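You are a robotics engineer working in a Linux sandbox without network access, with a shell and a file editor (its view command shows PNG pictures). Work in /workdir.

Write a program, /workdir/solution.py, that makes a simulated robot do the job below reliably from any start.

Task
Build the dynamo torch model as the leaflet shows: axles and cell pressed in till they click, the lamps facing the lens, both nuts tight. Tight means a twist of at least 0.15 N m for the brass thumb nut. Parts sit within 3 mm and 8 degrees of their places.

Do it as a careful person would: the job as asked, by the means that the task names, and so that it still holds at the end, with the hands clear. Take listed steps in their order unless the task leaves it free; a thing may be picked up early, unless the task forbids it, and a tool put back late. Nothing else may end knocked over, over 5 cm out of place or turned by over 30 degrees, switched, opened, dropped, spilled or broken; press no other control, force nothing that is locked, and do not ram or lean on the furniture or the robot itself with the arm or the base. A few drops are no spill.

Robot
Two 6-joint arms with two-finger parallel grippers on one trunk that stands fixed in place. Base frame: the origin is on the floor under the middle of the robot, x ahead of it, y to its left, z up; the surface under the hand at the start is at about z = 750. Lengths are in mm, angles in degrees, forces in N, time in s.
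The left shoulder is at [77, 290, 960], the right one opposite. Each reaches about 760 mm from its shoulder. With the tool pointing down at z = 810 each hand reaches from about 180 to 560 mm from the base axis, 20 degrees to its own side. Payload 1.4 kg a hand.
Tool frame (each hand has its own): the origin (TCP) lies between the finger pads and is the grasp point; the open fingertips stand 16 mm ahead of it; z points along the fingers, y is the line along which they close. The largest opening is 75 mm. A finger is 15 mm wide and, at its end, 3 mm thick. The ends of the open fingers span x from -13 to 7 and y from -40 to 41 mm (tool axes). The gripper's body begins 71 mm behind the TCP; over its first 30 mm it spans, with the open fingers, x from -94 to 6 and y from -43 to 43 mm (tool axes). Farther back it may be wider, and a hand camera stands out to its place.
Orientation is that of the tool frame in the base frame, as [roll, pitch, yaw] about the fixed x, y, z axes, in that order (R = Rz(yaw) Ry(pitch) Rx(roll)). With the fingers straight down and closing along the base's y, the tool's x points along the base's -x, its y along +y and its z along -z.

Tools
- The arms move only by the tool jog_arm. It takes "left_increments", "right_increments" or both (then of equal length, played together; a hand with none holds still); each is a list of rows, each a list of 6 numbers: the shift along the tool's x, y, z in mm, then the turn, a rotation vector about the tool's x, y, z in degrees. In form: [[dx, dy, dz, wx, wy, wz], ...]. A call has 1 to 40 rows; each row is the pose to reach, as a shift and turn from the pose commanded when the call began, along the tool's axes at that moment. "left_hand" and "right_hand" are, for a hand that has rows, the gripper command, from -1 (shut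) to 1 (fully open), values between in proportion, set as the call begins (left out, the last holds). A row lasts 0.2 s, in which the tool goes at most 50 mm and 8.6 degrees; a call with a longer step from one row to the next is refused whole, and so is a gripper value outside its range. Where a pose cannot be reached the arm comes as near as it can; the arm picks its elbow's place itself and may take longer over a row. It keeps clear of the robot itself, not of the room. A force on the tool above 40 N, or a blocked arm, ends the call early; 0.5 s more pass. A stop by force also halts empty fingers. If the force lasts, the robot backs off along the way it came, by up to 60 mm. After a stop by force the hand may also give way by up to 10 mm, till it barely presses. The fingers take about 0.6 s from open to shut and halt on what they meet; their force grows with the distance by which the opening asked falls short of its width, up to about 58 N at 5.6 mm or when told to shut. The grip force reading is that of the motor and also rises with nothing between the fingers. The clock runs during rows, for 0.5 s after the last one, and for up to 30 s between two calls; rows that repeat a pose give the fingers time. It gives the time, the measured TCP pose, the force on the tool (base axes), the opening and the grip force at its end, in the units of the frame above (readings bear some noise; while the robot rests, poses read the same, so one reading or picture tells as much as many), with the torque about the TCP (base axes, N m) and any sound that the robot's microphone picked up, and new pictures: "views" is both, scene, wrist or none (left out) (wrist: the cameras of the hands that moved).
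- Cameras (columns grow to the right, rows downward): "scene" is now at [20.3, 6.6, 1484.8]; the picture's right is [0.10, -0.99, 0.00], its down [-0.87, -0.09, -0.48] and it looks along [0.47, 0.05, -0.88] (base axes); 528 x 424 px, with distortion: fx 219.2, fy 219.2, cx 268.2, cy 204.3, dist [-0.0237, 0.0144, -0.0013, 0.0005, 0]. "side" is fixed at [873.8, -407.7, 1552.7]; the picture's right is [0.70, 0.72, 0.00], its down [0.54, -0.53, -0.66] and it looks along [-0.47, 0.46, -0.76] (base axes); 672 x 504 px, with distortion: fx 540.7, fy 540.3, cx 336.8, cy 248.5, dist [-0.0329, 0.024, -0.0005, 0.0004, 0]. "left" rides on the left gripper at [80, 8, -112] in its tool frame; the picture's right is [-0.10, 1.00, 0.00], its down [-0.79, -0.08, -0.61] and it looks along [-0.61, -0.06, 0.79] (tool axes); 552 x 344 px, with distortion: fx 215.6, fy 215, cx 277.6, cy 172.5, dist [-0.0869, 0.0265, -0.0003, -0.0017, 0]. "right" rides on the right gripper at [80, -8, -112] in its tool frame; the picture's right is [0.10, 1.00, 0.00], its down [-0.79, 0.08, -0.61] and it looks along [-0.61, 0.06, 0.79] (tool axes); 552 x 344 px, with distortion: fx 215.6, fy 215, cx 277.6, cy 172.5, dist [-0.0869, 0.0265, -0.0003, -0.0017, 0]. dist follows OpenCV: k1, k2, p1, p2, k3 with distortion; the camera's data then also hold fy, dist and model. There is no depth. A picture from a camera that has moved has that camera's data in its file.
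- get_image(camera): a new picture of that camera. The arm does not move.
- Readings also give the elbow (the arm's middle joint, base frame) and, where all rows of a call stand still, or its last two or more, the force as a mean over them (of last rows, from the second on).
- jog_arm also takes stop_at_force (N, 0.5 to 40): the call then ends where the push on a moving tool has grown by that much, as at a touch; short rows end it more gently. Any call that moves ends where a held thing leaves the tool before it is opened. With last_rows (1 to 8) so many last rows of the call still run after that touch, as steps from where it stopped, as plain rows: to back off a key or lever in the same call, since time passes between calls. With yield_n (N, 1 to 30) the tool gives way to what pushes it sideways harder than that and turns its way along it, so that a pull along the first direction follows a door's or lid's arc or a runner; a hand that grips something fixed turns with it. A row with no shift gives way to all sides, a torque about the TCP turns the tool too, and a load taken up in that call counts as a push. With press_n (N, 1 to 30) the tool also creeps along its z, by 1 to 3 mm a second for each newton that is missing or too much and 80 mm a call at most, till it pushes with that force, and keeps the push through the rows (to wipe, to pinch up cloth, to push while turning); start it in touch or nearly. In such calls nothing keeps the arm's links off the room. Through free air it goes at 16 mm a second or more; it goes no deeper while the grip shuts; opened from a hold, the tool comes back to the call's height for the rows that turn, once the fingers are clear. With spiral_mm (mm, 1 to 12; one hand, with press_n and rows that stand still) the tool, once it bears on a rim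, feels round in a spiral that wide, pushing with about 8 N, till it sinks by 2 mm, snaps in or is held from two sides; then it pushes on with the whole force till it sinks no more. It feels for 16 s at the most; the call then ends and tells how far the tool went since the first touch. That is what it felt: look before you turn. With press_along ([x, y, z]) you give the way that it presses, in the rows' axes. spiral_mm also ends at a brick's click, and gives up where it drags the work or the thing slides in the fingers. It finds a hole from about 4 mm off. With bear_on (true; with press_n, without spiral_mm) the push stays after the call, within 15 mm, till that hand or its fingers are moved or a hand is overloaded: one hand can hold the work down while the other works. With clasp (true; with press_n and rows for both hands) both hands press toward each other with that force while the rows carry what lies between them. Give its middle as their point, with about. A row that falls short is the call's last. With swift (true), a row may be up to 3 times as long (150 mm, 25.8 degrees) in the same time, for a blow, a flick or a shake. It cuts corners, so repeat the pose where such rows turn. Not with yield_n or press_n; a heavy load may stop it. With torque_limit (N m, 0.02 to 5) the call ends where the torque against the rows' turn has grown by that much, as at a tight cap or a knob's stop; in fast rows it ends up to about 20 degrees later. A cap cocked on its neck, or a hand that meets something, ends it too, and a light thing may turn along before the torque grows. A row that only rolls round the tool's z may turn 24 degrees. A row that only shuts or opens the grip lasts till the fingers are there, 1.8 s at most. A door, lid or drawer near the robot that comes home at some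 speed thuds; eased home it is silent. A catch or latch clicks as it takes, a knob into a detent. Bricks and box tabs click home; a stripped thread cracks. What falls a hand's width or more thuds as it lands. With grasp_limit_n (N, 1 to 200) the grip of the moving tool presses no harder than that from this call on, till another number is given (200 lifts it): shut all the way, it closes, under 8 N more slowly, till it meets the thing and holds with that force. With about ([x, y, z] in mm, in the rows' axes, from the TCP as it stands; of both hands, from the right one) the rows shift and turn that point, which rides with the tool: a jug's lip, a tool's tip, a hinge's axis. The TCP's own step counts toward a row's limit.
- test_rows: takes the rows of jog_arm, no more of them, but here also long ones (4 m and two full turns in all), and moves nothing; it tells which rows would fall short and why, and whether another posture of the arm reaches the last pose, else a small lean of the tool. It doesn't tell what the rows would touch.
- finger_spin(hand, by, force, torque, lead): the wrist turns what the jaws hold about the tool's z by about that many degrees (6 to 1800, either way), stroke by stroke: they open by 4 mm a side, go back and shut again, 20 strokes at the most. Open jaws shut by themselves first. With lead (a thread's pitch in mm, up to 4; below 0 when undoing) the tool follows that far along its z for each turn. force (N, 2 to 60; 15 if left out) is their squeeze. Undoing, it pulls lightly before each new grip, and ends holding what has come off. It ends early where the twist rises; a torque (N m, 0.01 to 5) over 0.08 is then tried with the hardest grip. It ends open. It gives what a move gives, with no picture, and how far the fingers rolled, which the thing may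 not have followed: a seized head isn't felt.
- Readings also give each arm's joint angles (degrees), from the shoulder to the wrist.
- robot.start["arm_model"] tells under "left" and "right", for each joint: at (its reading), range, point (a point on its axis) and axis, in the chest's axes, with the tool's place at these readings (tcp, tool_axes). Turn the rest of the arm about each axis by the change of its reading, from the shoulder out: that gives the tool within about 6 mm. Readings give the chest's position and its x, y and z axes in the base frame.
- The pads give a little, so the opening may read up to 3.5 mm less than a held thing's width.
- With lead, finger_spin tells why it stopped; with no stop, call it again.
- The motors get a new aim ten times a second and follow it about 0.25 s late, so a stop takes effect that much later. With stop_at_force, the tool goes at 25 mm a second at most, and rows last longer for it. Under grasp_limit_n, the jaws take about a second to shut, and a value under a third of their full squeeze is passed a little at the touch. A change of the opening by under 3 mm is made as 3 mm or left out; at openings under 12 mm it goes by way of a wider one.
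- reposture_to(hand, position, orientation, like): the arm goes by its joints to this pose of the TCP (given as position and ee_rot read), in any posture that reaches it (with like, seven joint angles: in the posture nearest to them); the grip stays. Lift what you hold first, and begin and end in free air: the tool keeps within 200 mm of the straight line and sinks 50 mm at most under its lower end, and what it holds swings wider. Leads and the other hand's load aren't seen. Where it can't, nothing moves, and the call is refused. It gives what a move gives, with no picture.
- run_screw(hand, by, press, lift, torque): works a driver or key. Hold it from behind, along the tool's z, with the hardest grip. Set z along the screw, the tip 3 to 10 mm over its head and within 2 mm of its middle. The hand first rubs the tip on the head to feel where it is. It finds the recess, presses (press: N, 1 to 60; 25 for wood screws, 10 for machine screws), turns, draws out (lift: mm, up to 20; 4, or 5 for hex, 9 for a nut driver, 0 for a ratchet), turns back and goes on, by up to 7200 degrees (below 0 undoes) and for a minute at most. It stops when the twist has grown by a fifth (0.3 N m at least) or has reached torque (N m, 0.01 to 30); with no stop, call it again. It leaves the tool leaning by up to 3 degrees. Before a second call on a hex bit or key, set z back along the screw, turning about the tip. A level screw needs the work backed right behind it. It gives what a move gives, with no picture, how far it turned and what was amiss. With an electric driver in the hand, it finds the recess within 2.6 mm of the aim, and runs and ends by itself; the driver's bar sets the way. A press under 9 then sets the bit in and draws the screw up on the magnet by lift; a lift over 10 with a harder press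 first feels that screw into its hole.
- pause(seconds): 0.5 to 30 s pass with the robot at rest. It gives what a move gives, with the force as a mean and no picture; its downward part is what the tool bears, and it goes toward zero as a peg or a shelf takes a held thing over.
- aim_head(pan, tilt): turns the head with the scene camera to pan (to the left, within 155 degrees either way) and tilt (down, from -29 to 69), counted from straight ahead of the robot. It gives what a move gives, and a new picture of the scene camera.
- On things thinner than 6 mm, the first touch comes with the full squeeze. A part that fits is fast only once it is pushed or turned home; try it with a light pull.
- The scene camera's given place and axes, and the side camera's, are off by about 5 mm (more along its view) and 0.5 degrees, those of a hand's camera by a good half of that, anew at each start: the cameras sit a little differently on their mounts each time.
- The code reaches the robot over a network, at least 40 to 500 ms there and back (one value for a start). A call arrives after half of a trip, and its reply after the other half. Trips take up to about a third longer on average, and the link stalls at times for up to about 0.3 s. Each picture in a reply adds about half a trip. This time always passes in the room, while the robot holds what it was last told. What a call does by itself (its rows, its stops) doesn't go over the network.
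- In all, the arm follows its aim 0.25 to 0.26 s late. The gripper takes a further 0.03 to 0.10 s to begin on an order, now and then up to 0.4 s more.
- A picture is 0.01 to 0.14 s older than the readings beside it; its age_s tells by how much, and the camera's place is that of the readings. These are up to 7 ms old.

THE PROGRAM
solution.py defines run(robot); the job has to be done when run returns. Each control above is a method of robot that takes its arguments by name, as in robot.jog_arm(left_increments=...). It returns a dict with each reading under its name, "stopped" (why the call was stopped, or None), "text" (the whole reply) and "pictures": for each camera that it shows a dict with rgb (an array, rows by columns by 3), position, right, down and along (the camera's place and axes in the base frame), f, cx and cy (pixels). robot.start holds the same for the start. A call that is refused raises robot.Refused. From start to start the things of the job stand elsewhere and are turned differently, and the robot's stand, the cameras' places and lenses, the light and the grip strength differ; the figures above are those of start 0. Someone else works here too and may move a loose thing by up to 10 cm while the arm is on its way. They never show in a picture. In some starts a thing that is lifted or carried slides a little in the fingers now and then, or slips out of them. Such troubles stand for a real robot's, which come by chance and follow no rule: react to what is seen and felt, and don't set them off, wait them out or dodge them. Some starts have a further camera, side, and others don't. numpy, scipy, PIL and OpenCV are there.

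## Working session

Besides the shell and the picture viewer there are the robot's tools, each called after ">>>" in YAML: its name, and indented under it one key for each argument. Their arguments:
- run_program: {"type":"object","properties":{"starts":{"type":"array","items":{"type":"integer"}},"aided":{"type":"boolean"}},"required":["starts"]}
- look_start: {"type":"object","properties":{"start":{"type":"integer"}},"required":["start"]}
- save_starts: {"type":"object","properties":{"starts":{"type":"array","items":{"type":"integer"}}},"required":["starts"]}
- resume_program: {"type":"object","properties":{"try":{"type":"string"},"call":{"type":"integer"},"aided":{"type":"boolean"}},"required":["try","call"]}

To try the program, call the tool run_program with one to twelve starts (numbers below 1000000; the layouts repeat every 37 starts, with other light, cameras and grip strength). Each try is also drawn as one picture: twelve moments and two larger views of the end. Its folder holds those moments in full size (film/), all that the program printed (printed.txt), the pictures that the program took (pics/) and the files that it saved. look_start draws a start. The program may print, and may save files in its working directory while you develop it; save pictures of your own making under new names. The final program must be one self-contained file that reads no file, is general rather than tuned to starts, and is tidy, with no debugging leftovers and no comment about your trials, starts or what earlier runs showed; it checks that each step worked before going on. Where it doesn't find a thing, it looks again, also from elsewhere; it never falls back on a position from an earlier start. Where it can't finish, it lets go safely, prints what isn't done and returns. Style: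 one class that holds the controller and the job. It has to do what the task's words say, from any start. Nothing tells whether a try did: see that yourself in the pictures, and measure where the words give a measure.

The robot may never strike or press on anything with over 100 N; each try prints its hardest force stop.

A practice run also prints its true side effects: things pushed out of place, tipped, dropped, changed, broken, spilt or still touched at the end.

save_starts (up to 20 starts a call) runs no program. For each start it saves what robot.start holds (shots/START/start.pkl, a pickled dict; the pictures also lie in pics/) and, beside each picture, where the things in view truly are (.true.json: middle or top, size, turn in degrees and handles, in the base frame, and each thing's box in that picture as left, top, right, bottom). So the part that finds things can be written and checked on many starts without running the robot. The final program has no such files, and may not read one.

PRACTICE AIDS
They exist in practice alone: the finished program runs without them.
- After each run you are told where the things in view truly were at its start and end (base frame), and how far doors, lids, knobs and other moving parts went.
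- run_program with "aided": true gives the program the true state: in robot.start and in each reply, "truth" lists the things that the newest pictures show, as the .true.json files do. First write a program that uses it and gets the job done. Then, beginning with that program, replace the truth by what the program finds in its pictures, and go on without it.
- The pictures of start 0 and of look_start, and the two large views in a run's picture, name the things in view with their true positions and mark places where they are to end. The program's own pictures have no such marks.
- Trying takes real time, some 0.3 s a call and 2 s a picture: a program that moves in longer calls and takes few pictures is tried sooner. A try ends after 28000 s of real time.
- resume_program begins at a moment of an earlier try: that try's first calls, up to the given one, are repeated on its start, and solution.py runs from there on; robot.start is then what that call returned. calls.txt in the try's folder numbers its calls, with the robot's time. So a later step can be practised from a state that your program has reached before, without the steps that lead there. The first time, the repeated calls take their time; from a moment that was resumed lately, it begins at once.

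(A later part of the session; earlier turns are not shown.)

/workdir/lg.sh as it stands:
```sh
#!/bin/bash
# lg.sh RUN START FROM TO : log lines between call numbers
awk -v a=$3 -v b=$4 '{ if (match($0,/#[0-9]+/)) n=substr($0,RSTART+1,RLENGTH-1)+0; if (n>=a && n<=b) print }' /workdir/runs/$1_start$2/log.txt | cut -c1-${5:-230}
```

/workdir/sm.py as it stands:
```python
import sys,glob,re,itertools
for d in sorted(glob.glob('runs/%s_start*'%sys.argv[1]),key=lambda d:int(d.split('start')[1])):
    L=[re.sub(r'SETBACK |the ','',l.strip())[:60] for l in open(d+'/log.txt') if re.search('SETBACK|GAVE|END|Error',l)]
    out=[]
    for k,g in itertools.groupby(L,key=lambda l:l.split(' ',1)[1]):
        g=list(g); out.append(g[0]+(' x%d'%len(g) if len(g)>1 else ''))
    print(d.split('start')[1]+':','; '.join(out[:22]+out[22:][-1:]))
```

```bash
cd /workdir; cat src/c_fit.py src/d_models.py
```

```text
# ---------------------------------------------------------------- fitting shapes to pictures

def shade(solids, which, normal):
    """The colours that hit surfaces should show; NaN where that can't be told, as on bright metal."""
    table = np.array([COLOURS[solid.colour] for solid, _ in solids] + [COLOURS["table"]], float)
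    upward = np.where(which < 0, 1.0, np.clip(normal[:, 2], 0, 1))
    return table[which] * (0.5 + 0.5 * upward)[:, None]


def find_edges(view, shape, pose, around=(), most=500):
    """The edge points of a shape that should show in a view, with the colour step expected across each."""
    eye, own = view.pose[:3, 3], placed(shape, pose)
    found = [outline_points(solid, place, eye) for solid, place in own]
    points, tangents = np.vstack([f[0] for f in found]), np.vstack([f[1] for f in found])
    pixels = project(view, points)
    run = project(view, points + tangents) - pixels
    keep = np.flatnonzero(in_sight(view, pixels, 4) & (length(run) > 0.15))
    keep = keep[::max(1, len(keep) // (2 * most))]
    points, tangents, pixels, run = points[keep], tangents[keep], pixels[keep], run[keep]
    across = unit(run)[:, ::-1] * (1, -1)
    solids = own + list(around) + view.solids
    rays = rays_of(view, np.vstack([pixels - 0.8 * across, pixels, pixels + 0.8 * across]))
    reach, which, normal = cast(solids, eye, rays)
    colours = shade(solids, which, normal).reshape(3, -1, 3)
    reach, which = reach.reshape(3, -1), which.reshape(3, -1)
    distance = length(points - eye)
    mine = (which >= 0) & (which < len(own))
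    covered = (reach[1] < distance - 0.8) | (~mine & (reach < distance - 4)).any(0)
    step = colours[2] - colours[0]
    unknown = np.isnan(step).any(1)
    strength = np.where(unknown, 0.3, length(np.nan_to_num(step)) / (length(np.nan_to_num(colours).sum(0)) / 3 + 30))
    normal = normal.reshape(3, -1, 3)
    crease = (which[0] != which[2]) | ((normal[0] * normal[2]).sum(1) < 0.7)
    mirrored = (np.isnan(colours[..., 0]) & (normal[..., 2] < 0.5))[::2].any(0) & (mine[0] != mine[2])
    keep = ~covered & (strength > 0.12) & (mine[0] | mine[2]) & crease
    return Record(view=view, points=carry(inverse(pose), points[keep]), tangents=tangents[keep] @ pose[:3, :3],
                  step=unit(np.nan_to_num(step[keep])), unknown=unknown[keep],
                  weight=(np.minimum(length(run), 1.5) * np.where(mirrored, 0.4, 1))[keep])


def measure_edges(edges, pose, span):
    """For each edge point: its normal in the picture, and the contrast along it from -span to span pixels."""
    view, points = edges.view, carry(pose, edges.points)
    pixels = project(view, points)
    along = unit(project(view, points + edges.tangents @ pose[:3, :3].T) - pixels)
    across = along[:, ::-1] * (1, -1)
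    offsets = np.arange(-2 * span - 2, 2 * span + 3) / 2
    line = pixels[:, None] + across[:, None] * offsets[:, None]
    profile = sum(sample(view, line + k * along[:, None]) for k in (-1, 0, 1)) / 3
    step = profile[:, 4:] + profile[:, 3:-1] - profile[:, 1:-3] - profile[:, :-4]
    level = length(profile[:, 2:-2].mean(1))[:, None] + 60
    contrast = np.where(edges.unknown[:, None], length(step), (step * edges.step[:, None]).sum(2)) / (2 * level)
    return points, across, contrast * in_sight(view, line[:, 2:-2], 1)


def edge_offsets(contrast, span):
    """The likeliest edge in each contrast profile: its offset in pixels and how clear it is (0 to 1)."""
    offsets = np.arange(-2 * span + 1, 2 * span) / 2
    middle = contrast[:, 1:-1]
    peak = (middle >= contrast[:, :-2]) & (middle > contrast[:, 2:])
    merit = np.where(peak, np.minimum(middle, 0.1 + 0.4 * middle), 0) * np.exp(-(offsets / span) ** 2)
    best, rows = merit.argmax(1), np.arange(len(contrast))
    a, b, c = (contrast[rows, best + k] for k in range(3))
    shift = np.clip(0.25 * (a - c) / np.minimum(a - 2 * b + c, -1e-6), -0.25, 0.25)
    return offsets[best] + shift, np.clip((b - 0.02) / 0.08, 0, 1) * (merit[rows, best] > 0)


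def pixel_jacobian(view, points, across, pivot):
    """How far the points move along their normals in the picture for a nudge about the pivot."""
    pixels = project(view, points)
    shift = np.stack([((project(view, points + 0.1 * axis) - pixels) * across).sum(1) * 10 for axis in (X, Y, Z)], 1)
    return np.c_[shift, np.radians(np.cross(points - pivot, shift))]


def fit_shape(views, shape, pose, spread, around=(), spans=(6, 4, 3, 2, 2), home=None):
    """Moves a shape till its edges lie on those of the pictures.

    spread is how far it may be from home, as six standard deviations or as a covariance of the nudge.
    The result holds the pose, the share of edges that were found, and that share in the weakest direction.
    """
    home = pose if home is None else home
    spread = np.asarray(spread, float)
    prior = np.linalg.inv(spread) if spread.ndim == 2 else np.diag(spread ** -2.0)
    result = Record(pose=pose, share=0.0, weakest=0.0, count=0)
    edge_sets, drift = [], np.inf
    for span in spans:
        if drift > 1.5:
            edge_sets, drift = [find_edges(view, shape, pose, around) for view in views], 0.0
            edge_sets = [edges for edges in edge_sets if len(edges.points) > 3]
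            if not edge_sets:
                return result
        rows, misses, clear, weights = [], [], [], []
        for edges in edge_sets:
            points, across, contrast = measure_edges(edges, pose, span)
            miss, clarity = edge_offsets(contrast, span)
            rows.append(pixel_jacobian(edges.view, points, across, pose[:3, 3]))
            misses.append(miss)
            clear.append(clarity)
            weights.append(edges.weight)
        rows, misses, clear, weights = np.vstack(rows), *map(np.concatenate, (misses, clear, weights))
        step, pull = np.zeros(6), prior @ gap(home, pose)
        for scale in np.geomspace(span, max(0.6, span / 4), 6):
            weight = weights * clear / (1 + ((misses - rows @ step) / scale) ** 2) ** 2
            information = (rows * weight[:, None]).T @ rows
            step = np.linalg.solve(information + prior, rows.T @ (weight * misses) + pull)
        pose = nudge(pose, step)
        drift += np.abs(rows @ step).max()
        found = weights * clear * np.exp(-((misses - rows @ step) / 1.2) ** 2)
        share, shifts = found.sum() / weights.sum(), rows[:, :3]
        shown, due = ((shifts.T * w) @ shifts + 0.03 * w @ length(shifts) ** 2 * np.eye(3) for w in (found, weights))
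        result = Record(pose=pose, share=share, weakest=np.linalg.eigvals(np.linalg.solve(due, shown)).real.min(),
                        count=found.sum())
    return result


# ---------------------------------------------------------------- the things of the job (mm)

TABLE_TOP, BOARD_TOP = 750.0, 760.0
METAL = (np.nan, np.nan, np.nan)
COLOURS = dict(table=(200, 200, 200), board=(215, 195, 155), brown=(144, 112, 86), blue=(76, 119, 179), steel=METAL,
               orange=(225, 115, 65), black=(55, 55, 58), white=(225, 225, 225), copper=(175, 100, 55),
               grey=(80, 80, 84), yellow=(195, 170, 90), red=(190, 50, 45), green=(55, 135, 70),
               amber=(205, 188, 120), glass=(125, 165, 170), brass=(190, 145, 45), hand=(45, 45, 47),
               hole=(60, 58, 55), silver=(170, 170, 170))

# The case's frame: x toward the lens, y away from the lever's side, z up from what it stands on.
FLOOR = 26.0
HOLE_A, HOLE_B, HOLE_LEVER = (-70.3, 17.1), (-18.0, 31.7), (15.2, -24.0)
STUDS, CELL_RING = ((-128.8, 12.4), (62.35, 12.4)), (30.2, 40.4)


def disc(radius, z0, z1, colour, bore=0.0, at=(0.0, 0.0)):
    return prism(circle(radius, *at), z0, z1, colour, [circle(bore, *at)] if bore else [])


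def block(x0, x1, y0, y1, z0, z1, colour, wall=0.0, spacing=2.0):
    hollow = [oblong(x0 + wall, x1 - wall, y0 + wall, y1 - wall)] if wall else []
    return prism(oblong(x0, x1, y0, y1), z0, z1, colour, hollow, spacing=spacing)


def case_shape():
    outer, inner = oblong(-145.8, 145.8, -42.9, 67.7, 14.1), oblong(-142.7, 142.7, -39.8, 64.6, 10.9)
    rim = np.vstack([[4.2, -42.9], outer, [-75.6, -42.9], [-75.6, -39.8], inner[::-1], [4.2, -39.8]])
    holes = [circle(4.3, *at) for at in (HOLE_A, HOLE_B, HOLE_LEVER)]
    return [block(-155, 155, -78, 78, 2.4, FLOOR - 8, "brown", spacing=3),
            prism(outer, FLOOR - 8, FLOOR, "blue", holes, spacing=3),
            prism(rim, FLOOR, FLOOR + 8.6, "blue", spacing=3),
            block(42.5, 74.2, -34.8, -13.4, FLOOR, FLOOR + 8.1, "blue", 2.6, 3),
            *(block(x0, x1, -16.1, 40.8, FLOOR, FLOOR + 10.9, "blue", 2.6, 3)
              for x0, x1 in ((77.0, 94.0), (99.1, 126.0), (128.3, 140.0))),
            disc(14.7, FLOOR, FLOOR + 7.7, "blue", 11.8, CELL_RING),
            *(disc(2.9, FLOOR, FLOOR + 64.5, "steel", at=at) for at in STUDS),
            *(disc(2.7, FLOOR - 8, FLOOR + 10.8, "steel", at=at) for at in ((-85.4, -47.7), (-82.8, -70.7)))]


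CASE = case_shape()

# The board's frame lies on its top, with the axes of the robot's base when it stands square.
CUPS = ((132, -215), (132, -270), (132, -325))
BOARD = [block(-163, 177, -378, 378, -10, 0, "board", spacing=6),
         *(disc(8.6, 0, 16, "board", 5.6, at) for at in CUPS),
         *(disc(2.5, 0, 10, "board", at=(67, y)) for y in (-215, -270)),
         *(block(-46.7, 10.7, y - half, y + half, 0, 9, "board", 2.4)
           for y, half in ((-210, 8.4), (-275, 13.5), (-340, 6))),
         *(block(105, 169, y - 4, y + 4, 0, 14, "board") for y in (-60, 60))]
CLUTTER = [block(70, 300, -680, -433, -10, 16, "board"), block(-110, 90, -660, -455, -10, 50, "red"),
           block(235, 420, 255, 460, -10, 70, "orange"), block(280, 600, -900, 900, -10, 500, "white")]
TABLE = block(-205, 235, -445, 460, -30, -10, "table", spacing=6)
BLANKET = block(-230, 235, -430, 460, 0, 52, "table", spacing=50)
STAND = block(-200, 166, -435, 435, 805, 866, "black", spacing=50)
OVERHANG = 12.0
COLUMNS = [disc(radius, 866, 1500, "black", at=(x, y)) for radius, x, y in ((78, 60, -300), (95, 0, 0), (78, 60, 300))]


# A part's frame lies in the middle of its underside, with the axes of the case when it is fitted.
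SIDEWAYS = frame(axes=np.array([Y, Z, X]).T)
HALF_TURN, UPSIDE_DOWN = turn(Z * 180), turn(Y * 180)
ON_SIDE, ON_FACE = turn(X * 90), turn(Y * 90)
LEVER_HANDLE = flat(0, 0, 0, 199.5)


def stub(radius, x0, x1, colour, y, z):
    return prism(circle(radius, y, z), x0, x1, colour, pose=SIDEWAYS)


def arc(radius, first, last, count):
    angle = np.radians(np.linspace(first, last, count))
    return radius * np.c_[np.cos(angle), np.sin(angle)]


def lever_shape():
    outline = np.vstack([arc(11.6, 37, 323, 16), arc(69.5, -5.8, -53.2, 9), arc(83.2, -53.2, -4.8, 9),
                         arc(7, -90, 90, 7) + (118.4, 0)])
    return [prism(outline, 0, 10, "orange", [circle(4.1)], LEVER_HANDLE)]


def surface_points(shape, spacing):
    """Points on the rims and sides of a shape."""
    points = []
    for solid in shape:
        rim = solid.rim[::max(1, round(spacing / solid.spacing))]
        for z in np.linspace(solid.low[2], solid.high[2], 2 + int((solid.high[2] - solid.low[2]) / (2 * spacing))):
            points.append(carry(solid.pose, np.c_[rim, np.full(len(rim), z)]))
    return np.vstack(points)


def make_kind(name, shape, holds, round=False, twins=(), lookalikes=(), marks=(), lying=(), colour=None, bore=0.0,
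              clarity=0.75, body=None):
    """A kind of part.

    holds are the places where it can be pinched. twins are the turns that leave it the same, lookalikes those that
    only its marks tell apart, and lying those that bring it to its other ways of resting. clarity is the share of
    its edges that good pictures show. body is its solid core, where teeth make it look wider.
    """
    points = surface_points(body or shape, 4 if len(shape[0].rim) < 150 else 8)
    middle = (points.min(0) + points.max(0)) / 2

    def about_middle(turns):
        return [frame(middle - axes @ middle, axes) for axes in (np.eye(3), *turns)]

    return Record(name=name, shape=shape, holds=holds, round=round, points=points, middle=middle, marks=marks,
                  height=points[:, 2].max(), radius=length(points - middle).max(), twins=about_middle(twins),
                  lookalikes=about_middle(lookalikes), attitudes=[np.eye(3), *lying], colour=colour or shape[0].colour,
                  rests=[axes @ other for axes in (np.eye(3), *lying) if np.abs(axes).max(0).min() > 0.99
                         for other in (np.eye(3), *lookalikes)],
                  bore=bore, clarity=clarity, toothed=bool(body), grips=None)


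def spot_mark(pose, inner, outer, contrast):
    """A round spot on the face whose normal is the pose's z: a ring within it differs from a ring round it."""
    rings = np.vstack([arc(radius, 0, 330, 12) for radius in (inner, outer)])
    return Record(points=carry(pose, np.c_[rings, np.zeros(24)]), weights=np.repeat([1, -1], 12) / 12,
                  normal=pose[:3, 2], contrast=contrast)


def rib_mark(pose, halves, period, contrast):
    """Ribs that run along y on the face whose normal is the pose's z."""
    x, y = (values.ravel() for values in np.meshgrid(*(np.linspace(-half, half, 4 * half + 1) for half in halves)))
    wave = np.exp(2j * np.pi * x / period) * np.cos(0.5 * np.pi * x / halves[0])
    return Record(points=carry(pose, np.c_[x, y, 0 * x]), weights=2 * (wave - wave.mean()) / np.abs(wave).sum(),
                  normal=pose[:3, 2], contrast=contrast)


def hold(width, axis, across, heights, pose=None):
    """Two faces that lie a width apart along x or y: their extent the other way, and upward."""
    return Record(width=width, across=across, heights=heights,
                  pose=(np.eye(4) if pose is None else pose) @ flat(0, 0, 0, 90 * (axis == "x")))


def wheel(name, radius, height, colour, bore=0.0, shape=None, clarity=0.75, teeth=0.0):
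    return make_kind(name, shape or [disc(radius + teeth, 0, height, colour, bore)],
                     [hold(2 * radius, "y", (0, 0), (0, height))], round=True, twins=[UPSIDE_DOWN],
                     lying=[ON_FACE] * (radius < 20), colour=colour, bore=bore, clarity=clarity,
                     body=[disc(radius, 0, height, colour)] if teeth else None)


def box_holds(length_x, length_y, height):
    return [hold(length_x, "x", (-length_y / 2, length_y / 2), (0, height)),
            hold(length_y, "y", (-length_x / 2, length_x / 2), (0, height))]


AXLE = wheel("axle", 4, 54, "steel", shape=[disc(3.6, 0, 54, "steel")], clarity=0.62)
AXLE_END = [disc(3.6, 38, 54, "steel")]
COIL = wheel("coil", 22, 11, "copper", 4.1, [disc(22, 0, 1.6, "grey"), disc(20, 1.6, 9.4, "copper"),
                                             disc(22, 9.4, 11, "grey", 4.1), disc(18.2, -0.05, 11.05, "copper", 8.8)])
BLACK_PINION = wheel("black pinion", 11.4, 24, "black", 4.3, clarity=0.62, teeth=1.5)
WHITE_PINION = wheel("white pinion", 11.2, 14, "white", 4.3, clarity=0.58, teeth=1.5)
FLYWHEEL = wheel("flywheel", 26.8, 12, "steel", 4.1)
SLEEVE = wheel("sleeve", 7.9, 48, "black", 3.3)
LEVER = make_kind("lever", lever_shape(), [hold(14, "y", (14, 66), (0, 10), LEVER_HANDLE),
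                                           hold(14, "y", (86, 118), (0, 10), LEVER_HANDLE)],
                  lying=[UPSIDE_DOWN], bore=4.1)
GEAR = make_kind("yellow gear", [disc(42.5, 0, 8.3, "yellow"), disc(11.1, 8.3, 19, "yellow", 4.1)],
                 [hold(22, "y", (0, 0), (8.3, 19))], round=True, bore=4.1, clarity=0.5)
SWITCH = make_kind("switch", [block(-12, 12, -7, 7, 0, 20.3, "red")], box_holds(24, 14, 20), twins=[HALF_TURN],
                   lookalikes=[UPSIDE_DOWN], marks=[rib_mark(frame((0, 0, 20.3)), (10, 4), 4.2, 0.012)],
                   lying=[ON_SIDE, ON_FACE])
CELL = make_kind("cell", [disc(10.8, 0, 23.5, "green"), disc(7, 23.5, 24.5, "silver")],
                 [hold(22, "y", (0, 0), (0, 23.5))], round=True, lookalikes=[UPSIDE_DOWN],
                 marks=[spot_mark(frame((0, 0, 24)), 3.5, 9, 0.17)], lying=[ON_FACE])
LAMP_BOARD = make_kind("lamp board", [block(-4.9, 4.9, -25, 25, 0, 11.7, "black"),
                                      block(-1.5, 1.5, -25, 25, 11.7, 40, "green"),
                                      *(stub(3.9, 1.5, 11, "white", y, 24.7) for y in (-15, 0, 15))],
                       [hold(50, "y", (-1.5, 1.5), (0, 40))], lying=[ON_FACE, ON_FACE.T], colour="green", clarity=0.6)
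REFLECTOR = make_kind("reflector", [block(-10, 10, -25, 25, 0, 36, "steel")], box_holds(20, 50, 36),
                      lookalikes=[HALF_TURN, UPSIDE_DOWN, HALF_TURN @ UPSIDE_DOWN], lying=[ON_FACE],
                      marks=[spot_mark(frame((10 * side, y, 24.4), turn(Y * 90 * side)), inner, outer, 0.2)
                             for side, inner, outer in ((1, 4.8, 7.8), (-1, 1.2, 5)) for y in (-15, 0, 15)])
LENS = make_kind("lens", [block(-2.5, 2.5, -25, 25, 0, 40, "amber")], box_holds(5, 50, 40),
                 twins=[HALF_TURN, UPSIDE_DOWN, HALF_TURN @ UPSIDE_DOWN], lying=[ON_FACE], clarity=0.62)
COVER = make_kind("cover", [prism(oblong(-110, 110, -27, 27, 12), 0, 5, "glass", [circle(3.5, x) for x in (-95.5, 95.5)])],
                  [hold(54, "y", (-60, 60), (0, 5))], twins=[HALF_TURN, UPSIDE_DOWN, HALF_TURN @ UPSIDE_DOWN],
                  clarity=0.62)
NUT = make_kind("nut", [disc(12, 6, 15, "brass", 3), disc(5.5, 0, 6, "brass", 3)], [hold(24, "y", (0, 0), (6, 15))],
                round=True, lying=[turn(Y * 42), ON_FACE, UPSIDE_DOWN], bore=3.0, clarity=0.68)


def make_step(kind, place, z, travel, click=False):
    """One part's place in the case's frame; it is guided over the last millimetres of its travel down to it."""
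    span = 0 if kind.round or kind is LEVER else np.abs(kind.points[:, :2]).max()
    return Record(kind=kind, seat=frame((*place, z)), travel=travel, click=click, span=span, part=None, done=False)


AXLE_TOP, STUD_TOP, COVER_TOP, THREAD = FLOOR + 46, FLOOR + 64.5, FLOOR + 53, 5.0
LEAFLET = [*((AXLE, hole, FLOOR - 8, 8, True) for hole in (HOLE_A, HOLE_B, HOLE_LEVER)),
           *((kind, hole, z, AXLE_TOP - z) for kind, hole, z in (
               (COIL, HOLE_B, FLOOR), (BLACK_PINION, HOLE_A, FLOOR), (LEVER, HOLE_LEVER, FLOOR),
               (FLYWHEEL, HOLE_B, FLOOR + 11), (GEAR, HOLE_A, FLOOR + 24), (WHITE_PINION, HOLE_B, FLOOR + 23))),
           (SWITCH, (58.35, -24.1), FLOOR, 8.1), (CELL, CELL_RING, FLOOR, 7.7, True),
           *((kind, (x, 12.35), FLOOR, 10.9) for kind, x in ((LAMP_BOARD, 85.5), (REFLECTOR, 112.55), (LENS, 134.15))),
           *((SLEEVE, stud, FLOOR, STUD_TOP - FLOOR) for stud in STUDS),
           (COVER, np.mean(STUDS, 0), FLOOR + 48, STUD_TOP - FLOOR - 48),
           *((NUT, stud, COVER_TOP + THREAD, STUD_TOP - COVER_TOP - THREAD) for stud in STUDS)]

# The holders on the board, and the order in which loose parts are looked for: the most distinct ones first.
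HOLDERS = [*((AXLE, flat(*cup, 0)) for cup in CUPS), (LENS, flat(-18, -340, 0, -90)), (COVER, flat(137, 0, 14, -90))]
SEARCH_ORDER = [COVER, LEVER, GEAR, COIL, SWITCH, CELL, LAMP_BOARD, NUT, LENS, BLACK_PINION, SLEEVE, WHITE_PINION,
                FLYWHEEL, REFLECTOR, AXLE]
```

```bash
cd /workdir; cat src/f_space.py; python3 sm.py 044; cat t66.py | head -40
```

```text
# ---------------------------------------------------------------- the hand and the room that it needs

FINGERTIP = 16.0
FINGER_FACE = np.array([(7, 16), (-6, 16), (-25, -3), (-54, -33), (-95, -49), (-95, -70), (7, -70)], float)
MAP_CORNER, MAP_SIZE = np.array([0.0, -800.0]), (900, 1600)
TIGHT, ROOMY = (1.5, 3, 8, 38), (4, 8, 16, 48)


def finger_points(face, opening, swept=0.0):
    """Points on the sides of both fingers over (x, z) points of their face, and of their pads once they have shut."""
    thick = np.clip(0.168 * (7 - face[:, 0]) + 0.36 * (FINGERTIP - face[:, 1]) - 2.5, 3, 28)
    return np.array([np.c_[face[:, 0], side * (opening / 2 + 0 * thick + out), face[:, 1]]
                     for side in (-1, 1) for out in (0, thick, -swept / 2)[:2 + bool(swept)]])


def face_samples(spacing, z0, z1):
    """Points that cover a band of a finger's face."""
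    points = []
    for z in np.linspace(z0, z1, int(np.ceil((z1 - z0) / spacing)) + 1):
        far = np.interp(z, FINGER_FACE[5:0:-1, 1], FINGER_FACE[5:0:-1, 0])
        points += [(x, z) for x in np.linspace(far, 7, int(np.ceil((7 - far) / spacing)) + 1)]
    return np.array(points)


def box_points(*spans, spacing):
    """Points that cover the surface of a box."""
    axes = [np.linspace(low, high, int(np.ceil((high - low) / spacing)) + 1) for low, high in spans]
    points = np.stack(np.meshgrid(*axes), -1).reshape(-1, 3)
    return points[(points[:, :, None] == np.array(spans)).any((1, 2))]


TIP_SAMPLES, FINGER_SAMPLES = face_samples(6.5, -4, FINGERTIP), face_samples(11, -49, -10)
BODY_POINTS = np.vstack([box_points((-94, 6), (-43, 43), (-101, -71), spacing=30),
                         box_points((68, 92), (-20, 20), (-124, -100), spacing=24),
                         np.linspace((60, 0, -120), (0, 0, -140), 5)])


def hand_points(opening, load=(), swept=0.0):
    """Points of the hand in the tool's frame, grouped by the margin that they need: tips, fingers and load, body."""
    return [finger_points(TIP_SAMPLES, opening, swept).reshape(-1, 3),
            np.vstack([finger_points(FINGER_SAMPLES, opening, swept).reshape(-1, 3), np.reshape(load, (-1, 3))]),
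            np.vstack([BODY_POINTS, finger_points(FINGER_FACE[-2:], opening).reshape(-1, 3)])]


def hand_mask(view, tool, opening):
    """The pixels of a wrist picture that the hand covers."""
    mask = np.zeros(view.rgb.shape[:2], np.uint8)
    fingers = finger_points(np.delete(FINGER_FACE, 4, 0) * (1, 1), opening).reshape(2, -1, 3)
    palm = box_points((-94, 10), (-50, 50), (-80, -62), spacing=15)
    for points in (*fingers, palm):
        cv2.fillConvexPoly(mask, cv2.convexHull(np.round(project(view, carry(tool, points))).astype(np.int32)), 1)
    return cv2.dilate(mask, np.ones((5, 5), np.uint8)) > 0


def corners_of(solid, pose):
    return carry(pose, np.vstack([np.c_[solid.start, np.full(len(solid.start), z)]
                                  for z in (solid.low[2], solid.high[2])]))


def height_map(solids):
    """The height of what stands on each square millimetre, in tenths of a millimetre."""
    heights = np.full(MAP_SIZE[::-1], 10 * TABLE_TOP, np.int16)
    for corners, solid, pose in sorted(((corners_of(*s), *s) for s in solids), key=lambda item: item[0][:, 2].max()):
        flat_points = np.round((corners[:, :2] - MAP_CORNER) * 8).astype(np.int32)
        if abs(pose[2, 2]) > 0.99:
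            loops = np.split(flat_points[:len(solid.start)], solid.breaks)
        else:
            loops = [cv2.convexHull(flat_points)]
        cv2.fillPoly(heights, loops, int(10 * corners[:, 2].max()), shift=3)
    return {0: heights}


def height_at(maps, points, margin=0):
    """The greatest height within a margin of each point."""
    if margin not in maps:
        size = 2 * int(margin) + 1
        brush = cv2.getStructuringElement(cv2.MORPH_ELLIPSE if margin < 20 else cv2.MORPH_RECT, (size, size))
        maps[margin] = cv2.dilate(maps[0], brush)
    u = np.clip((points[..., 0] - (MAP_CORNER[0] - 0.5)).astype(np.int32), 0, MAP_SIZE[0] - 1)
    v = np.clip((points[..., 1] - (MAP_CORNER[1] - 0.5)).astype(np.int32), 0, MAP_SIZE[1] - 1)
    return maps[margin][v, u] * np.float32(0.1)


def clearance(maps, chain, poses, groups, margins):
    """How far the hand and wrist stay above everything at each pose, less their margins."""
    least = np.full(len(poses), np.inf)
    joints = forward(chain, backward(chain, poses))[1]
    wrist = np.stack([joints[:, 3], joints[:, 5], joints[:, 5] + 1.5 * (joints[:, 4] - joints[:, 5]),
                      poses[:, :3] @ (-44, 0, -120, 1)], 1)
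    for group, margin, lift in zip(groups, margins, TIGHT):
        alive = np.flatnonzero(least > -10)
        for batch in np.array_split(alive, 1 + len(alive) // 1500):
            local = np.c_[group, np.ones(len(group))].astype(np.float32)
            points = local @ poses[batch, :3].transpose(0, 2, 1).astype(np.float32)
            heights = height_at(maps, points, margin)
            beneath = (heights > STAND.high[2] - 8) & (points[..., 2] < STAND.low[2] - 15)
            heights[beneath] = height_at(maps, points[beneath] + OVERHANG * X, margin)
            least[batch] = np.minimum(least[batch], (points[..., 2] - heights).min(1) - lift)
    return np.minimum(least, (wrist[..., 2] - height_at(maps, wrist, margins[3])).min(1) - TIGHT[3])
0: #180 right arm fell short; #229 axle did not go in x2; #289 right arm fell short x4; #295 GAVE UP 1 axle; #297 right arm fell short x7; #583 yellow gear did not go in; #807 cell did not go in x3; #1112 left arm fell short; END #1693 t3000 cpu150 rss292
4: #212 right arm fell short x3; #218 no free way for right arm x3; #222 GAVE UP 0 axle; #224 no free way for right arm x12; #244 GAVE UP 1 axle; #246 no free way for right arm x12; #266 GAVE UP 2 axle; #268 no free way for right arm x12; #292 GAVE UP 9 switch; #294 no free way for right arm x12; #320 GAVE UP 10 cell; #322 no free way for right arm x12; #348 GAVE UP 11 lamp board; #350 no free way for right arm x12; #376 GAVE UP 12 reflector; #378 no free way for right arm x12; #404 GAVE UP 13 lens; #406 no free way for right arm x12; #427 GAVE UP 14 sleeve; #429 no free way for right arm x12; #455 GAVE UP 15 sleeve; #457 no free way for right arm x12; END #477 t1251 cpu547 rss305
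5: #351 right arm fell short x6; #366 GAVE UP 2 axle; #369 right arm fell short x6; #506 flywheel slipped out of fingers; #701 yellow gear did not go in x2; #923 white pinion did not go in; #1115 cell did not go in x6; #1541 GAVE UP 10 cell; #1758 nut is no longer where it was; END #1805 t2551 cpu148 rss306
7: #230 axle did not go in; #232 right arm fell short x5; #240 GAVE UP 0 axle; #242 right arm fell short x4; #374 axle did not go in; #376 no free way for right arm x5; #384 GAVE UP 1 axle; #386 no free way for right arm x12; #406 GAVE UP 2 axle; #408 no free way for right arm x12; #429 GAVE UP 9 switch; #431 no free way for right arm x12; #457 GAVE UP 10 cell; #459 right arm fell short x12; #481 no free way for right arm x2; #485 right arm was stopped: stopped in row 2 (right hand): f; #488 no free way for right arm x3; #494 GAVE UP 11 lamp board; #496 no free way for right arm x12; #522 GAVE UP 12 reflector; #524 no free way for right arm x12; #550 GAVE UP 13 lens; END #628 t1426 cpu499 rss323
8: #230 axle did not go in; #232 right arm fell short x5; #240 GAVE UP 0 axle; #242 no free way for right arm x12; #262 GAVE UP 1 axle; #264 no free way for right arm x12; #284 GAVE UP 2 axle; #286 no free way for right arm x12; #312 GAVE UP 9 switch; #314 no free way for right arm x12; #340 GAVE UP 10 cell; #342 no free way for right arm x12; #368 GAVE UP 11 lamp board; #370 no free way for right arm x12; #396 GAVE UP 12 reflector; #398 no free way for right arm x12; #424 GAVE UP 13 lens; #426 no free way for right arm x12; #446 GAVE UP 14 sleeve; #448 no free way for right arm x12; #472 GAVE UP 15 sleeve; #474 no free way for right arm x12; END #494 t1109 cpu545 rss312
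10: #23 no free way for left arm; #618 cell is no longer where it was; #718 cell did not go in x5; #1102 GAVE UP 10 cell; #1547 nut is no longer where it was x2; END #1676 t2367 cpu142 rss290
13: #284 right arm fell short x6; #299 GAVE UP 1 axle; #302 right arm fell short x6; #425 row 3 steps farther than a row can; nothing moved; #546 lever did not go in; #641 switch is no longer where it was; #771 cell did not go in x6; #1246 GAVE UP 10 cell; END #1712 t2826 cpu157 rss321
17: #223 right arm fell short x6; #285 GAVE UP 0 axle; #287 right arm fell short x7; #1382 nut slipped out of fingers; #1405 nut is no longer where it was; END #1510 t2822 cpu141 rss304
22: #552 switch slipped out of fingers; #606 switch is no longer where it was; #629 switch slipped out of fingers; #648 left arm fell short x2; #922 cell did not go in x6; #1380 GAVE UP 10 cell; #1549 lens did not go in x2; END #1710 t2360 cpu142 rss306
23: #522 lever is no longer where it was; #760 white pinion did not go in x2; #1014 cell did not go in x3; END #1757 t2528 cpu150 rss295
29: #215 left arm fell short; #357 black pinion is no longer where it was x3; #460 lever is no longer where it was; #593 lever did not go in; #666 no free way for left arm; #844 yellow gear did not go in; #1056 no free way for left arm; #1170 cell did not go in x5; #1523 GAVE UP 10 cell; END #1572 t2481 cpu145 rss324
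36: #290 axle did not go in; #292 right arm fell short x5; #300 GAVE UP 1 axle; #302 right arm fell short x7; #419 right arm was stopped: stopped in row 2 (right hand): f; #456 axle did not go in x5; #607 GAVE UP 2 axle; #832 yellow gear did not go in x2; #1451 nut slipped out of fingers; #1475 nut is no longer where it was; #1605 no way to move nut; #1710 nut is no longer where it was x5; #1758 GAVE UP 18 nut; END #1765 t2920 cpu197 rss335
import os; os.environ['OPENBLAS_NUM_THREADS']='1'
exec(open('/workdir/devjob.py').read())
def rd(r,h): return frame(r[h+'_position'],Rotation.from_euler('xyz',r[h+'_ee_rot'],degrees=True).as_matrix())
def jac(chain,q):
    T,p,a=forward(chain,q); return np.c_[np.cross(a,T[:3,3]-p)/1000,a]  # rows joints
def track(run,h):
    st=pickle.load(open('runs/%s/start.pkl'%run,'rb')); ch=make_chain(st,h); C=rd(st,h); out=[]
    for n,k,a,r in calls(run):
        if k=='reposture_to': C=frame(a['position'],Rotation.from_euler('xyz',a['orientation'],degrees=True).as_matrix())
        elif h+'_increments' in a:
            s=np.array(a[h+'_increments'][-1],float); C=C@frame(s[:3],turn(s[3:]))
            if r['stopped']: C=rd(r,h)
        else: continue
        q=backward(ch,rd(r,h)); w=np.r_[r[h+'_wrist_force'],r[h+'_ft_torque']]
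        out.append(Record(n=n,k=k,a=a,r=r,q=q,dq=backward(ch,C)-q,tau=jac(ch,q)@w,w=w,C=C,d=gap(C,rd(r,h)),qr=np.array(r[h+'_joint angles'])[MOVING_JOINTS],ch=ch))
    return out
if __name__=='__main__':
    for run,h in (('045_start4','left'),('045_start5','right'),('045_start7','right')):
        D=track(run,h); first=[d.n for d in D if 'press_n' in d.a][0]; E=[d for d in D if 4<d.n<first]
        dq=np.array([d.dq for d in E]); tau=np.array([d.tau for d in E])
        for j in range(6):
            A=np.c_[np.radians(dq[:,j]),np.ones(len(E))]; c=np.linalg.lstsq(A,tau[:,j],rcond=None)[0]; print(run,j,'K %.1f off %.2f res %.2f span %.2f'%(c[0],c[1],(A@c-tau[:,j]).std(),tau[:,j].std()))
    for d in D[2:45]: print(d.n,d.d.round(1),d.w,d.dq)
```

```bash
cd /workdir; cat st1.py | head -30; python3 st1.py 044 axle | cut -c1-260 | head -60
```

```text
import sys,glob,re,numpy as np,collections
np.set_printoptions(precision=1,suppress=True,linewidth=200)
R=collections.defaultdict(list)
num=lambda s:[float(x) for x in re.findall(r'-?\d+\.?\d*',s)]
for d in sorted(glob.glob('runs/%s_start*'%sys.argv[1]),key=lambda d:int(d.split('start')[1])):
    st=d.split('start')[1]; cur=None
    for l in open(d+'/log.txt'):
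        m=re.search(r'PLAN (.*?) (left|right) SEAT.*-> (\d+).* to \[(.*?)\]',l)
        if m: p=num(m[4]); cur=dict(st=st,k=m[1],h=m[2][0],pitch=m[3],r=np.hypot(p[0]-60,p[1]-(300 if m[2]=='left' else -300)),n=None,off=None)
        elif cur and 'ENGAGED' in l: v=num(l); cur['n']=int(v[0]); cur['off']=v[1:3]
        elif cur and 'pressed' in l: cur['off']=num(l.split('pressed')[1])[:3]; R[cur['k']].append('%s%s p%s r%.0f n%d %s'%(st,cur['h'],cur['pitch'],cur['r']/10,cur['n'],','.join('%.1f'%x for x in cur['off']))); cur=None
        elif cur and 'did not go in' in l: R[cur['k']].append('%s%s p%s r%.0f FAIL%s'%(st,cur['h'],cur['pitch'],cur['r']/10,'' if cur['n'] is None else cur['n'])); cur=None
for k,v in R.items():
    if len(sys.argv)<3 or k in sys.argv[2:]: print(k.upper(),' | '.join(v))
AXLE 0r p37 r62 n2 -0.3,0.5,-1.9 | 0r p30 r59 FAIL0 | 0r p30 r59 FAIL2 | 0r p22 r53 n2 1.8,-1.3,-0.7 | 5l p0 r43 n0 0.4,0.3,-0.5 | 5l p0 r46 n1 1.0,-0.0,1.4 | 5r p30 r57 n2 2.3,-1.2,-1.6 | 7r p7 r52 FAIL2 | 7r p0 r49 FAIL | 8r p37 r63 FAIL2 | 10l p30 r32 n1 2.
```

```bash
cd /workdir; python3 st1.py 044 | fold -w 250
```

```text
AXLE 0r p37 r62 n2 -0.3,0.5,-1.9 | 0r p30 r59 FAIL0 | 0r p30 r59 FAIL2 | 0r p22 r53 n2 1.8,-1.3,-0.7 | 5l p0 r43 n0 0.4,0.3,-0.5 | 5l p0 r46 n1 1.0,-0.0,1.4 | 5r p30 r57 n2 2.3,-1.2,-1.6 | 7r p7 r52 FAIL2 | 7r p0 r49 FAIL | 8r p37 r63 FAIL2 | 10l p30
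 r32 n1 2.0,1.1,1.9 | 10r p30 r57 n0 -0.1,1.3,-1.5 | 10r p8 r51 n0 0.7,0.6,0.5 | 13l p0 r36 n0 0.7,0.5,-2.0 | 13r p30 r59 n2 -1.2,-2.4,-2.1 | 13r p15 r53 n0 0.8,0.0,-0.0 | 17r p22 r56 n1 0.3,-0.5,1.7 | 17r p0 r50 n1 1.2,0.4,2.4 | 22r p30 r59 n1 0.6,0
.8,3.0 | 22r p22 r56 n1 1.1,0.7,0.1 | 22r p8 r50 n0 0.5,0.5,-1.2 | 23l p0 r43 n0 0.7,-0.4,0.1 | 23l p0 r46 n0 1.2,-0.0,-1.3 | 23r p30 r58 n1 4.3,-1.4,1.0 | 29l p30 r33 n2 -2.9,1.0,0.2 | 29r p37 r58 n1 1.3,0.1,1.1 | 29r p7 r51 n0 0.6,0.1,-1.7 | 36r p3
8 r60 n1 -3.1,2.7,1.1 | 36r p22 r56 FAIL2 | 36r p8 r50 FAIL0 | 36r p8 r50 FAIL0 | 36r p8 r50 FAIL0 | 36r p8 r50 FAIL0 | 36r p8 r51 FAIL0
BLACK PINION 0l p0 r43 n1 0.7,0.7,-0.1 | 5l p38 r43 n0 0.7,-0.5,1.2 | 10l p0 r32 n0 1.0,1.4,-0.4 | 13l p0 r36 n0 -0.0,-0.7,0.7 | 22l p0 r45 n0 0.2,-1.2,-0.6 | 23l p0 r43 n0 0.1,-0.9,-0.3 | 29l p7 r32 n0 0.3,0.2,-1.8 | 36l p0 r36 n0 1.2,0.3,-0.9
LEVER 0l p0 r43 n0 1.8,2.2,0.8 | 10l p0 r32 n0 0.5,-0.9,0.1 | 13l p8 r35 FAIL | 13l p8 r35 n1 0.6,-0.2,0.4 | 17l p0 r39 n1 1.8,0.2,0.3 | 22l p0 r46 n0 1.1,1.1,0.1 | 23l p0 r42 n0 1.2,0.5,0.8 | 29l p0 r32 FAIL | 29l p0 r32 n1 1.7,-0.2,-0.9
YELLOW GEAR 0l p22 r43 FAIL | 0l p23 r43 n0 2.3,3.0,0.1 | 5l p0 r43 FAIL | 5l p0 r43 FAIL | 5l p0 r43 n0 0.2,-1.4,0.6 | 10l p0 r32 n0 1.6,-0.3,0.5 | 13l p0 r36 n1 -0.5,-1.6,-0.3 | 22l p22 r45 n0 -0.6,-1.7,2.2 | 23l p15 r43 n0 0.6,1.0,-0.8 | 29l p0 r3
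2 FAIL | 29l p0 r32 n2 0.1,-5.4,0.5 | 36l p0 r36 FAIL | 36l p0 r36 FAIL | 36l p0 r36 n3 3.2,2.6,-0.5
SWITCH 0l p0 r45 n0 -1.0,0.2,-0.7 | 5l p0 r44 n0 1.5,-0.4,-0.7 | 10l p0 r35 n3 1.5,0.2,0.2 | 13r p7 r49 n0 1.2,-0.0,-0.2 | 17l p0 r41 n0 0.0,-0.3,-1.6 | 22l p7 r48 n0 -0.1,-0.1,-0.8 | 23r p30 r55 n0 0.9,2.9,-1.0 | 29l p7 r35 n0 -0.1,-0.4,-0.9 | 36l p
0 r37 n0 -0.4,0.1,-0.8
CELL 0l p0 r49 FAIL | 0l p0 r49 FAIL | 0l p0 r49 FAIL | 0l p7 r50 n0 -0.8,-0.8,-1.7 | 5l p8 r48 FAIL | 5l p7 r48 FAIL | 5l p7 r48 FAIL | 5l p7 r48 FAIL | 5l p7 r48 FAIL | 5l p7 r48 FAIL | 10r p15 r53 FAIL | 10r p15 r53 FAIL | 10r p15 r53 FAIL | 10l p
8 r38 FAIL | 10l p8 r38 FAIL | 13l p15 r42 FAIL | 13l p15 r42 FAIL | 13l p15 r42 FAIL | 13l p0 r42 FAIL | 13l p0 r42 FAIL | 13l p0 r42 FAIL | 17l p0 r45 n0 0.4,-1.6,-0.4 | 22l p7 r52 FAIL | 22l p8 r52 FAIL | 22l p7 r52 FAIL | 22l p15 r52 FAIL | 22l p
15 r52 FAIL | 22l p15 r52 FAIL | 23l p22 r48 FAIL | 23l p22 r48 FAIL | 23l p23 r48 FAIL | 23l p15 r48 n0 0.5,-1.0,-0.7 | 29l p0 r38 FAIL | 29l p0 r38 FAIL | 29l p0 r38 FAIL | 29l p0 r39 FAIL | 29l p0 r38 FAIL | 36l p0 r42 n0 -0.3,-1.2,-1.9
LAMP BOARD 0l p30 r50 n0 0.3,-0.6,0.0 | 5l p22 r48 n0 1.0,1.1,-1.0 | 10r p8 r47 n0 -0.3,0.9,-0.3 | 13l p0 r42 n0 0.4,0.2,-1.7 | 17l p7 r46 n0 0.3,-1.2,-2.4 | 22r p8 r49 n0 0.1,0.3,-1.1 | 23r p22 r55 n1 0.3,0.5,0.4 | 36r p7 r47 n0 -0.3,-0.0,0.4
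REFLECTOR 0l p15 r52 n0 -0.8,-1.1,0.0 | 5r p15 r53 n0 0.5,0.5,0.5 | 10l p0 r41 n0 -0.8,-0.5,-0.1 | 13r p7 r48 n0 0.0,1.1,1.0 | 17l p7 r48 n1 -0.1,0.9,1.4 | 22r p0 r47 n0 1.0,0.0,-0.8 | 23l p8 r50 n0 1.1,-0.3,-0.3 | 36r p15 r45 n0 -0.2,0.8,0.4
LENS 0r p7 r48 n0 -1.1,1.1,-0.5 | 5r p15 r51 n0 1.2,0.1,0.1 | 10r p7 r44 n0 0.3,0.6,-0.7 | 13r p7 r46 n0 0.2,0.5,-0.2 | 17r p0 r45 n2 -0.0,-0.1,0.1 | 22r p15 r46 FAIL | 22r p15 r47 FAIL | 23r p15 r52 n0 1.1,2.0,-1.0 | 36r p8 r43 n0 0.1,0.1,1.0
SLEEVE 0l p7 r41 n0 -0.4,0.4,-0.4 | 0l p15 r49 n0 0.1,0.3,-0.4 | 5l p7 r42 n0 0.2,1.4,-0.5 | 5r p23 r56 n0 0.1,0.2,0.7 | 10l p0 r31 n0 0.3,-0.6,0.0 | 10r p15 r49 n0 0.3,0.6,-1.9 | 13l p0 r35 n1 -0.9,-2.2,-0.9 | 13r p15 r51 n1 -0.6,0.5,-1.0 | 17l p30 
r36 n8 0.1,-0.8,-0.8 | 17r p15 r49 n0 0.4,0.4,1.5 | 23l p0 r42 n0 -0.9,-0.5,0.4 | 23r p30 r57 n0 1.9,1.0,0.3 | 36l p23 r35 n0 -0.2,-2.1,-0.4 | 36r p22 r49 n1 -0.4,0.2,-1.4
COVER 0l p16 r44 n0 0.2,-0.5,-1.2 | 5l p23 r43 n0 -0.3,-1.1,0.7 | 10l p0 r33 n0 0.0,1.3,-0.5 | 13l p7 r37 n0 1.1,0.4,0.1 | 17l p7 r40 n8 1.8,1.8,-0.9 | 23l p16 r44 n8 -0.5,0.8,-0.6 | 36l p7 r37 n0 0.5,-0.6,-1.1
NUT 0l p0 r42 n1 0.0,-1.1,0.5 | 0r p22 r53 n2 0.3,-1.4,0.3 | 10l p0 r31 n0 -0.1,0.3,1.7 | 10r p15 r49 n5 2.1,-0.4,0.4 | 13l p30 r35 n0 1.4,-1.2,-0.6 | 13r p15 r51 n1 0.2,0.5,-0.3 | 17l p15 r37 n1 -0.0,-0.7,0.1 | 17r p8 r49 n0 -0.3,0.3,-0.4 | 23l p0 r
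42 n1 0.7,2.1,0.3 | 23l p7 r47 n1 0.3,0.5,0.7 | 36l p8 r35 n0 0.2,-1.3,1.2
COIL 5l p7 r46 n0 1.2,1.4,-2.3 | 10l p0 r35 n0 1.3,-0.4,0.7 | 17l p0 r42 n0 0.3,-1.4,-0.2 | 22l p0 r49 n0 0.1,-1.0,0.3 | 23l p0 r46 n5 0.7,-1.3,0.1 | 29l p0 r35 n0 0.9,-0.3,0.8
FLYWHEEL 5l p7 r46 n0 1.3,-0.6,-0.6 | 10l p0 r35 n0 -0.3,-0.1,0.1 | 17l p0 r42 n0 0.3,-0.9,1.6 | 22l p0 r49 n0 1.2,-0.3,-0.2 | 23l p1 r46 n1 0.7,-1.4,0.0 | 29l p0 r35 n1 -0.6,-0.4,-0.1
WHITE PINION 5l p0 r46 FAIL | 5l p0 r46 n0 0.6,-0.5,-1.2 | 10l p0 r35 n0 1.4,-0.0,-0.3 | 17l p0 r42 n0 0.1,-1.2,-0.1 | 22l p15 r49 n0 0.0,-0.9,0.7 | 23l p0 r46 FAIL | 23l p0 r46 FAIL | 23l p0 r46 n0 2.2,0.4,0.3 | 29l p0 r35 n0 -0.5,-2.0,0.1
```

```bash
cd /workdir; ./lg.sh 044 36 400 490 170 | head -40; echo; ./lg.sh 044 36 640 900 150 | grep -v -E "sight|closed" | head -70
```

```text
   #419 jog_arm t808 {} | stops so far: 1, the hardest at 40 N / stopped in row 2 (right hand): the force on the tool passed its limit at 40 N (the readings are from afte
#419 SETBACK the right arm was stopped: stopped in row 2 (right hand): the force on the tool passed its limit at 40 N (the readings are from after the stop); the commande
00:00 #421 t811 cpu83 STEP 2 axle try 1
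#421 PLAN axle right SEAT merit 6.1 w8 pitch 8 -> 8 tcp [-1.  0. 13.] from [ 543. -119.  814.] to [350. 109. 832.] cpu 0.5
   #423 grip 0.58 n10 [-1.9  0.2 -0.1  0.   0.   0. ] slid 0.72 [ 0.2  0.4 -0.3  0.1  6.  -0. ]
   #423 case 0.84 [4.1 0.2 0.4 0.1 0.1 0.6]
    ENGAGED 0 [ 0.2 -0.8 -3.2 -0.3  0.1 -0. ]
    slid [-0.1 -0.6 -8.6  0.1 -0.1  0. ] [-0.2, -0.7, -0.2] [-0.2 -0.2 -0.5 -0.3 -0.1 -0. ]
#456 SETBACK the axle did not go in
00:01 #458 t856 cpu84 STEP 2 axle try 2
#458 PLAN axle right SEAT merit 6.0 w8 pitch 8 -> 8 tcp [-1.  0. 13.] from [ 543. -119.  814.] to [354. 109. 832.] cpu 0.6
   #460 grip 0.60 n11 [-0.3  0.4 -0.   0.1  0.  -0. ] slid 0.85 [-0.5  0.4 -0.6  0.1 -1.5  0. ]
    ENGAGED 0 [-0.7 -1.6 -5.9 -0.2  0.2  0.2]
    slid [-0.9 -2.4 -7.7  0.1 -0.1 -0.2] [0.6, 3.1, 0.7] [-0.   0.6  0.7  0.2 -0.2  0. ]

   #643 lean 0.67 [-0.62  0.44] tilt 0.9 [3]
   #645 grip 0.59 n46 [ 0.3  0.2 -0.  -0.   0.1 -0. ] slid 0.61 
    ENGAGED 0 [ 0.7 -0.7 -4.7 -0.  -0.1 -0.3]
    slid [ 1.2  0.3 -0.9  0.1  0.  -0. ] [0.0, -0.1, 5.0] [-0.1  0.1 -7.1 -0.2 -0.1  0.4]
   #664 pressed [ 1.2  0.3 -0.9  0.1  0.  -0. ] (3.7, -5)
   #668 verify m0.84 [-0.1 -0.   0.6 -0.2 -0.1  0. ] [([397.0, 198.0, 798.0], 0)]
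00:08 #668 t1126 cpu101 STEP 7 yellow gear try 0
#735 STOCK missing []
#735 PLAN yellow gear left SEAT merit 5.6 w22 pitch 0 -> 0 tcp [ 0.  0. 26.] from [469. 433. 761.] to [404. 191. 810.] cpu 0.1
   #750 lean 0.71 [0.28 0.09] tilt 0.3 [2]
   #752 grip 0.51 n144 [ 1.   0.1 -0.4 -0.1  0.4  0. ] slid 0.59 
    peck aim [-0.  -0.1  0. ] at [-0.1  0.2  1.1  0.2] (3.0, -5)
    peck aim [-0.7 -0.1 -0. ] at [ 0.2 -0.6 -0.1 -0.1] (2.3, -5)
    peck aim [-1.1  0.2  0. ] at [-1.3 -0.4  0.1 -0.2] (3.5, -6)
    peck aim [-0.6  0.8 -0. ] at [-0.2  0.4 -0.2  0. ] (2.2, -4)
    peck aim [ 1.5 -0.4  0. ] at [ 1.2 -1.1  0.1 -0.3] (3.9, -5)
    peck aim [-1.1  1.  -0. ] at [-1.2  1.5  0.3  0.1] (1.3, -6)
    peck aim [1.7 0.7 0. ] at [2.1 0.5 0.1 0. ] (1.5, -5)
    peck aim [-0.5 -1.5 -0. ] at [ 0.6 -2.2  0.3 -0.1] (2.7, -4)
    peck aim [0.7 1.5 0. ] at [ 1.   1.5 -0.   0.2] (3.8, -5)
#832 SETBACK the yellow gear did not go in
00:16 #834 t1378 cpu117 STEP 7 yellow gear try 1
#834 PLAN yellow gear left SEAT merit 5.7 w22 pitch 0 -> 0 tcp [ 0.  0. 26.] from [469. 433. 761.] to [404. 191. 810.] cpu 0.0
   #838 lean 0.78 [-0.04 -0.75] tilt 0.7 [2]
   #840 grip 0.43 n120 [ 0.5  0.8 -0.2 -0.1  0.1  0. ] slid 0.56 [ 1.8  0.3 -3.2 -0.   1.7  0. ]
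   #840 case 0.81 [ 2.1 -0.4  0.3  0.3 -0.2 -0.1]
    peck aim [0. 0. 0.] at [ 2.1 -0.1 -0.6  0. ] (2.4, -5)
    peck aim [-0.1  0.   0. ] at [ 1.8  0.1 -0.1  0. ] (2.7, -6)
    peck aim [-0.1  0.  -0. ] at [ 0.7 -0.1 -0.2 -0.1] (3.3, -4)
    peck aim [-0.7  0.  -0. ] at [ 0.4  0.1 -0.3  0. ] (2.5, -5)
    peck aim [-0.9 -0.2  0. ] at [-0.9 -0.3 -0.1 -0. ] (1.2, -5)
    peck aim [-0.2 -1.4 -0. ] at [-0.  -2.   0.3 -0.1] (3.4, -4)
    peck aim [-0.2  1.2  0. ] at [ 1.   1.4 -0.1 -0. ] (2.7, -4)
    peck aim [-0.9  1.1  0. ] at [ 0.1  0.5 -0.1  0.1] (2.5, -6)
    peck aim [-1.   1.3 -0. ] at [ 0.6  1.  -0.3  0. ] (3.9, -6)
```

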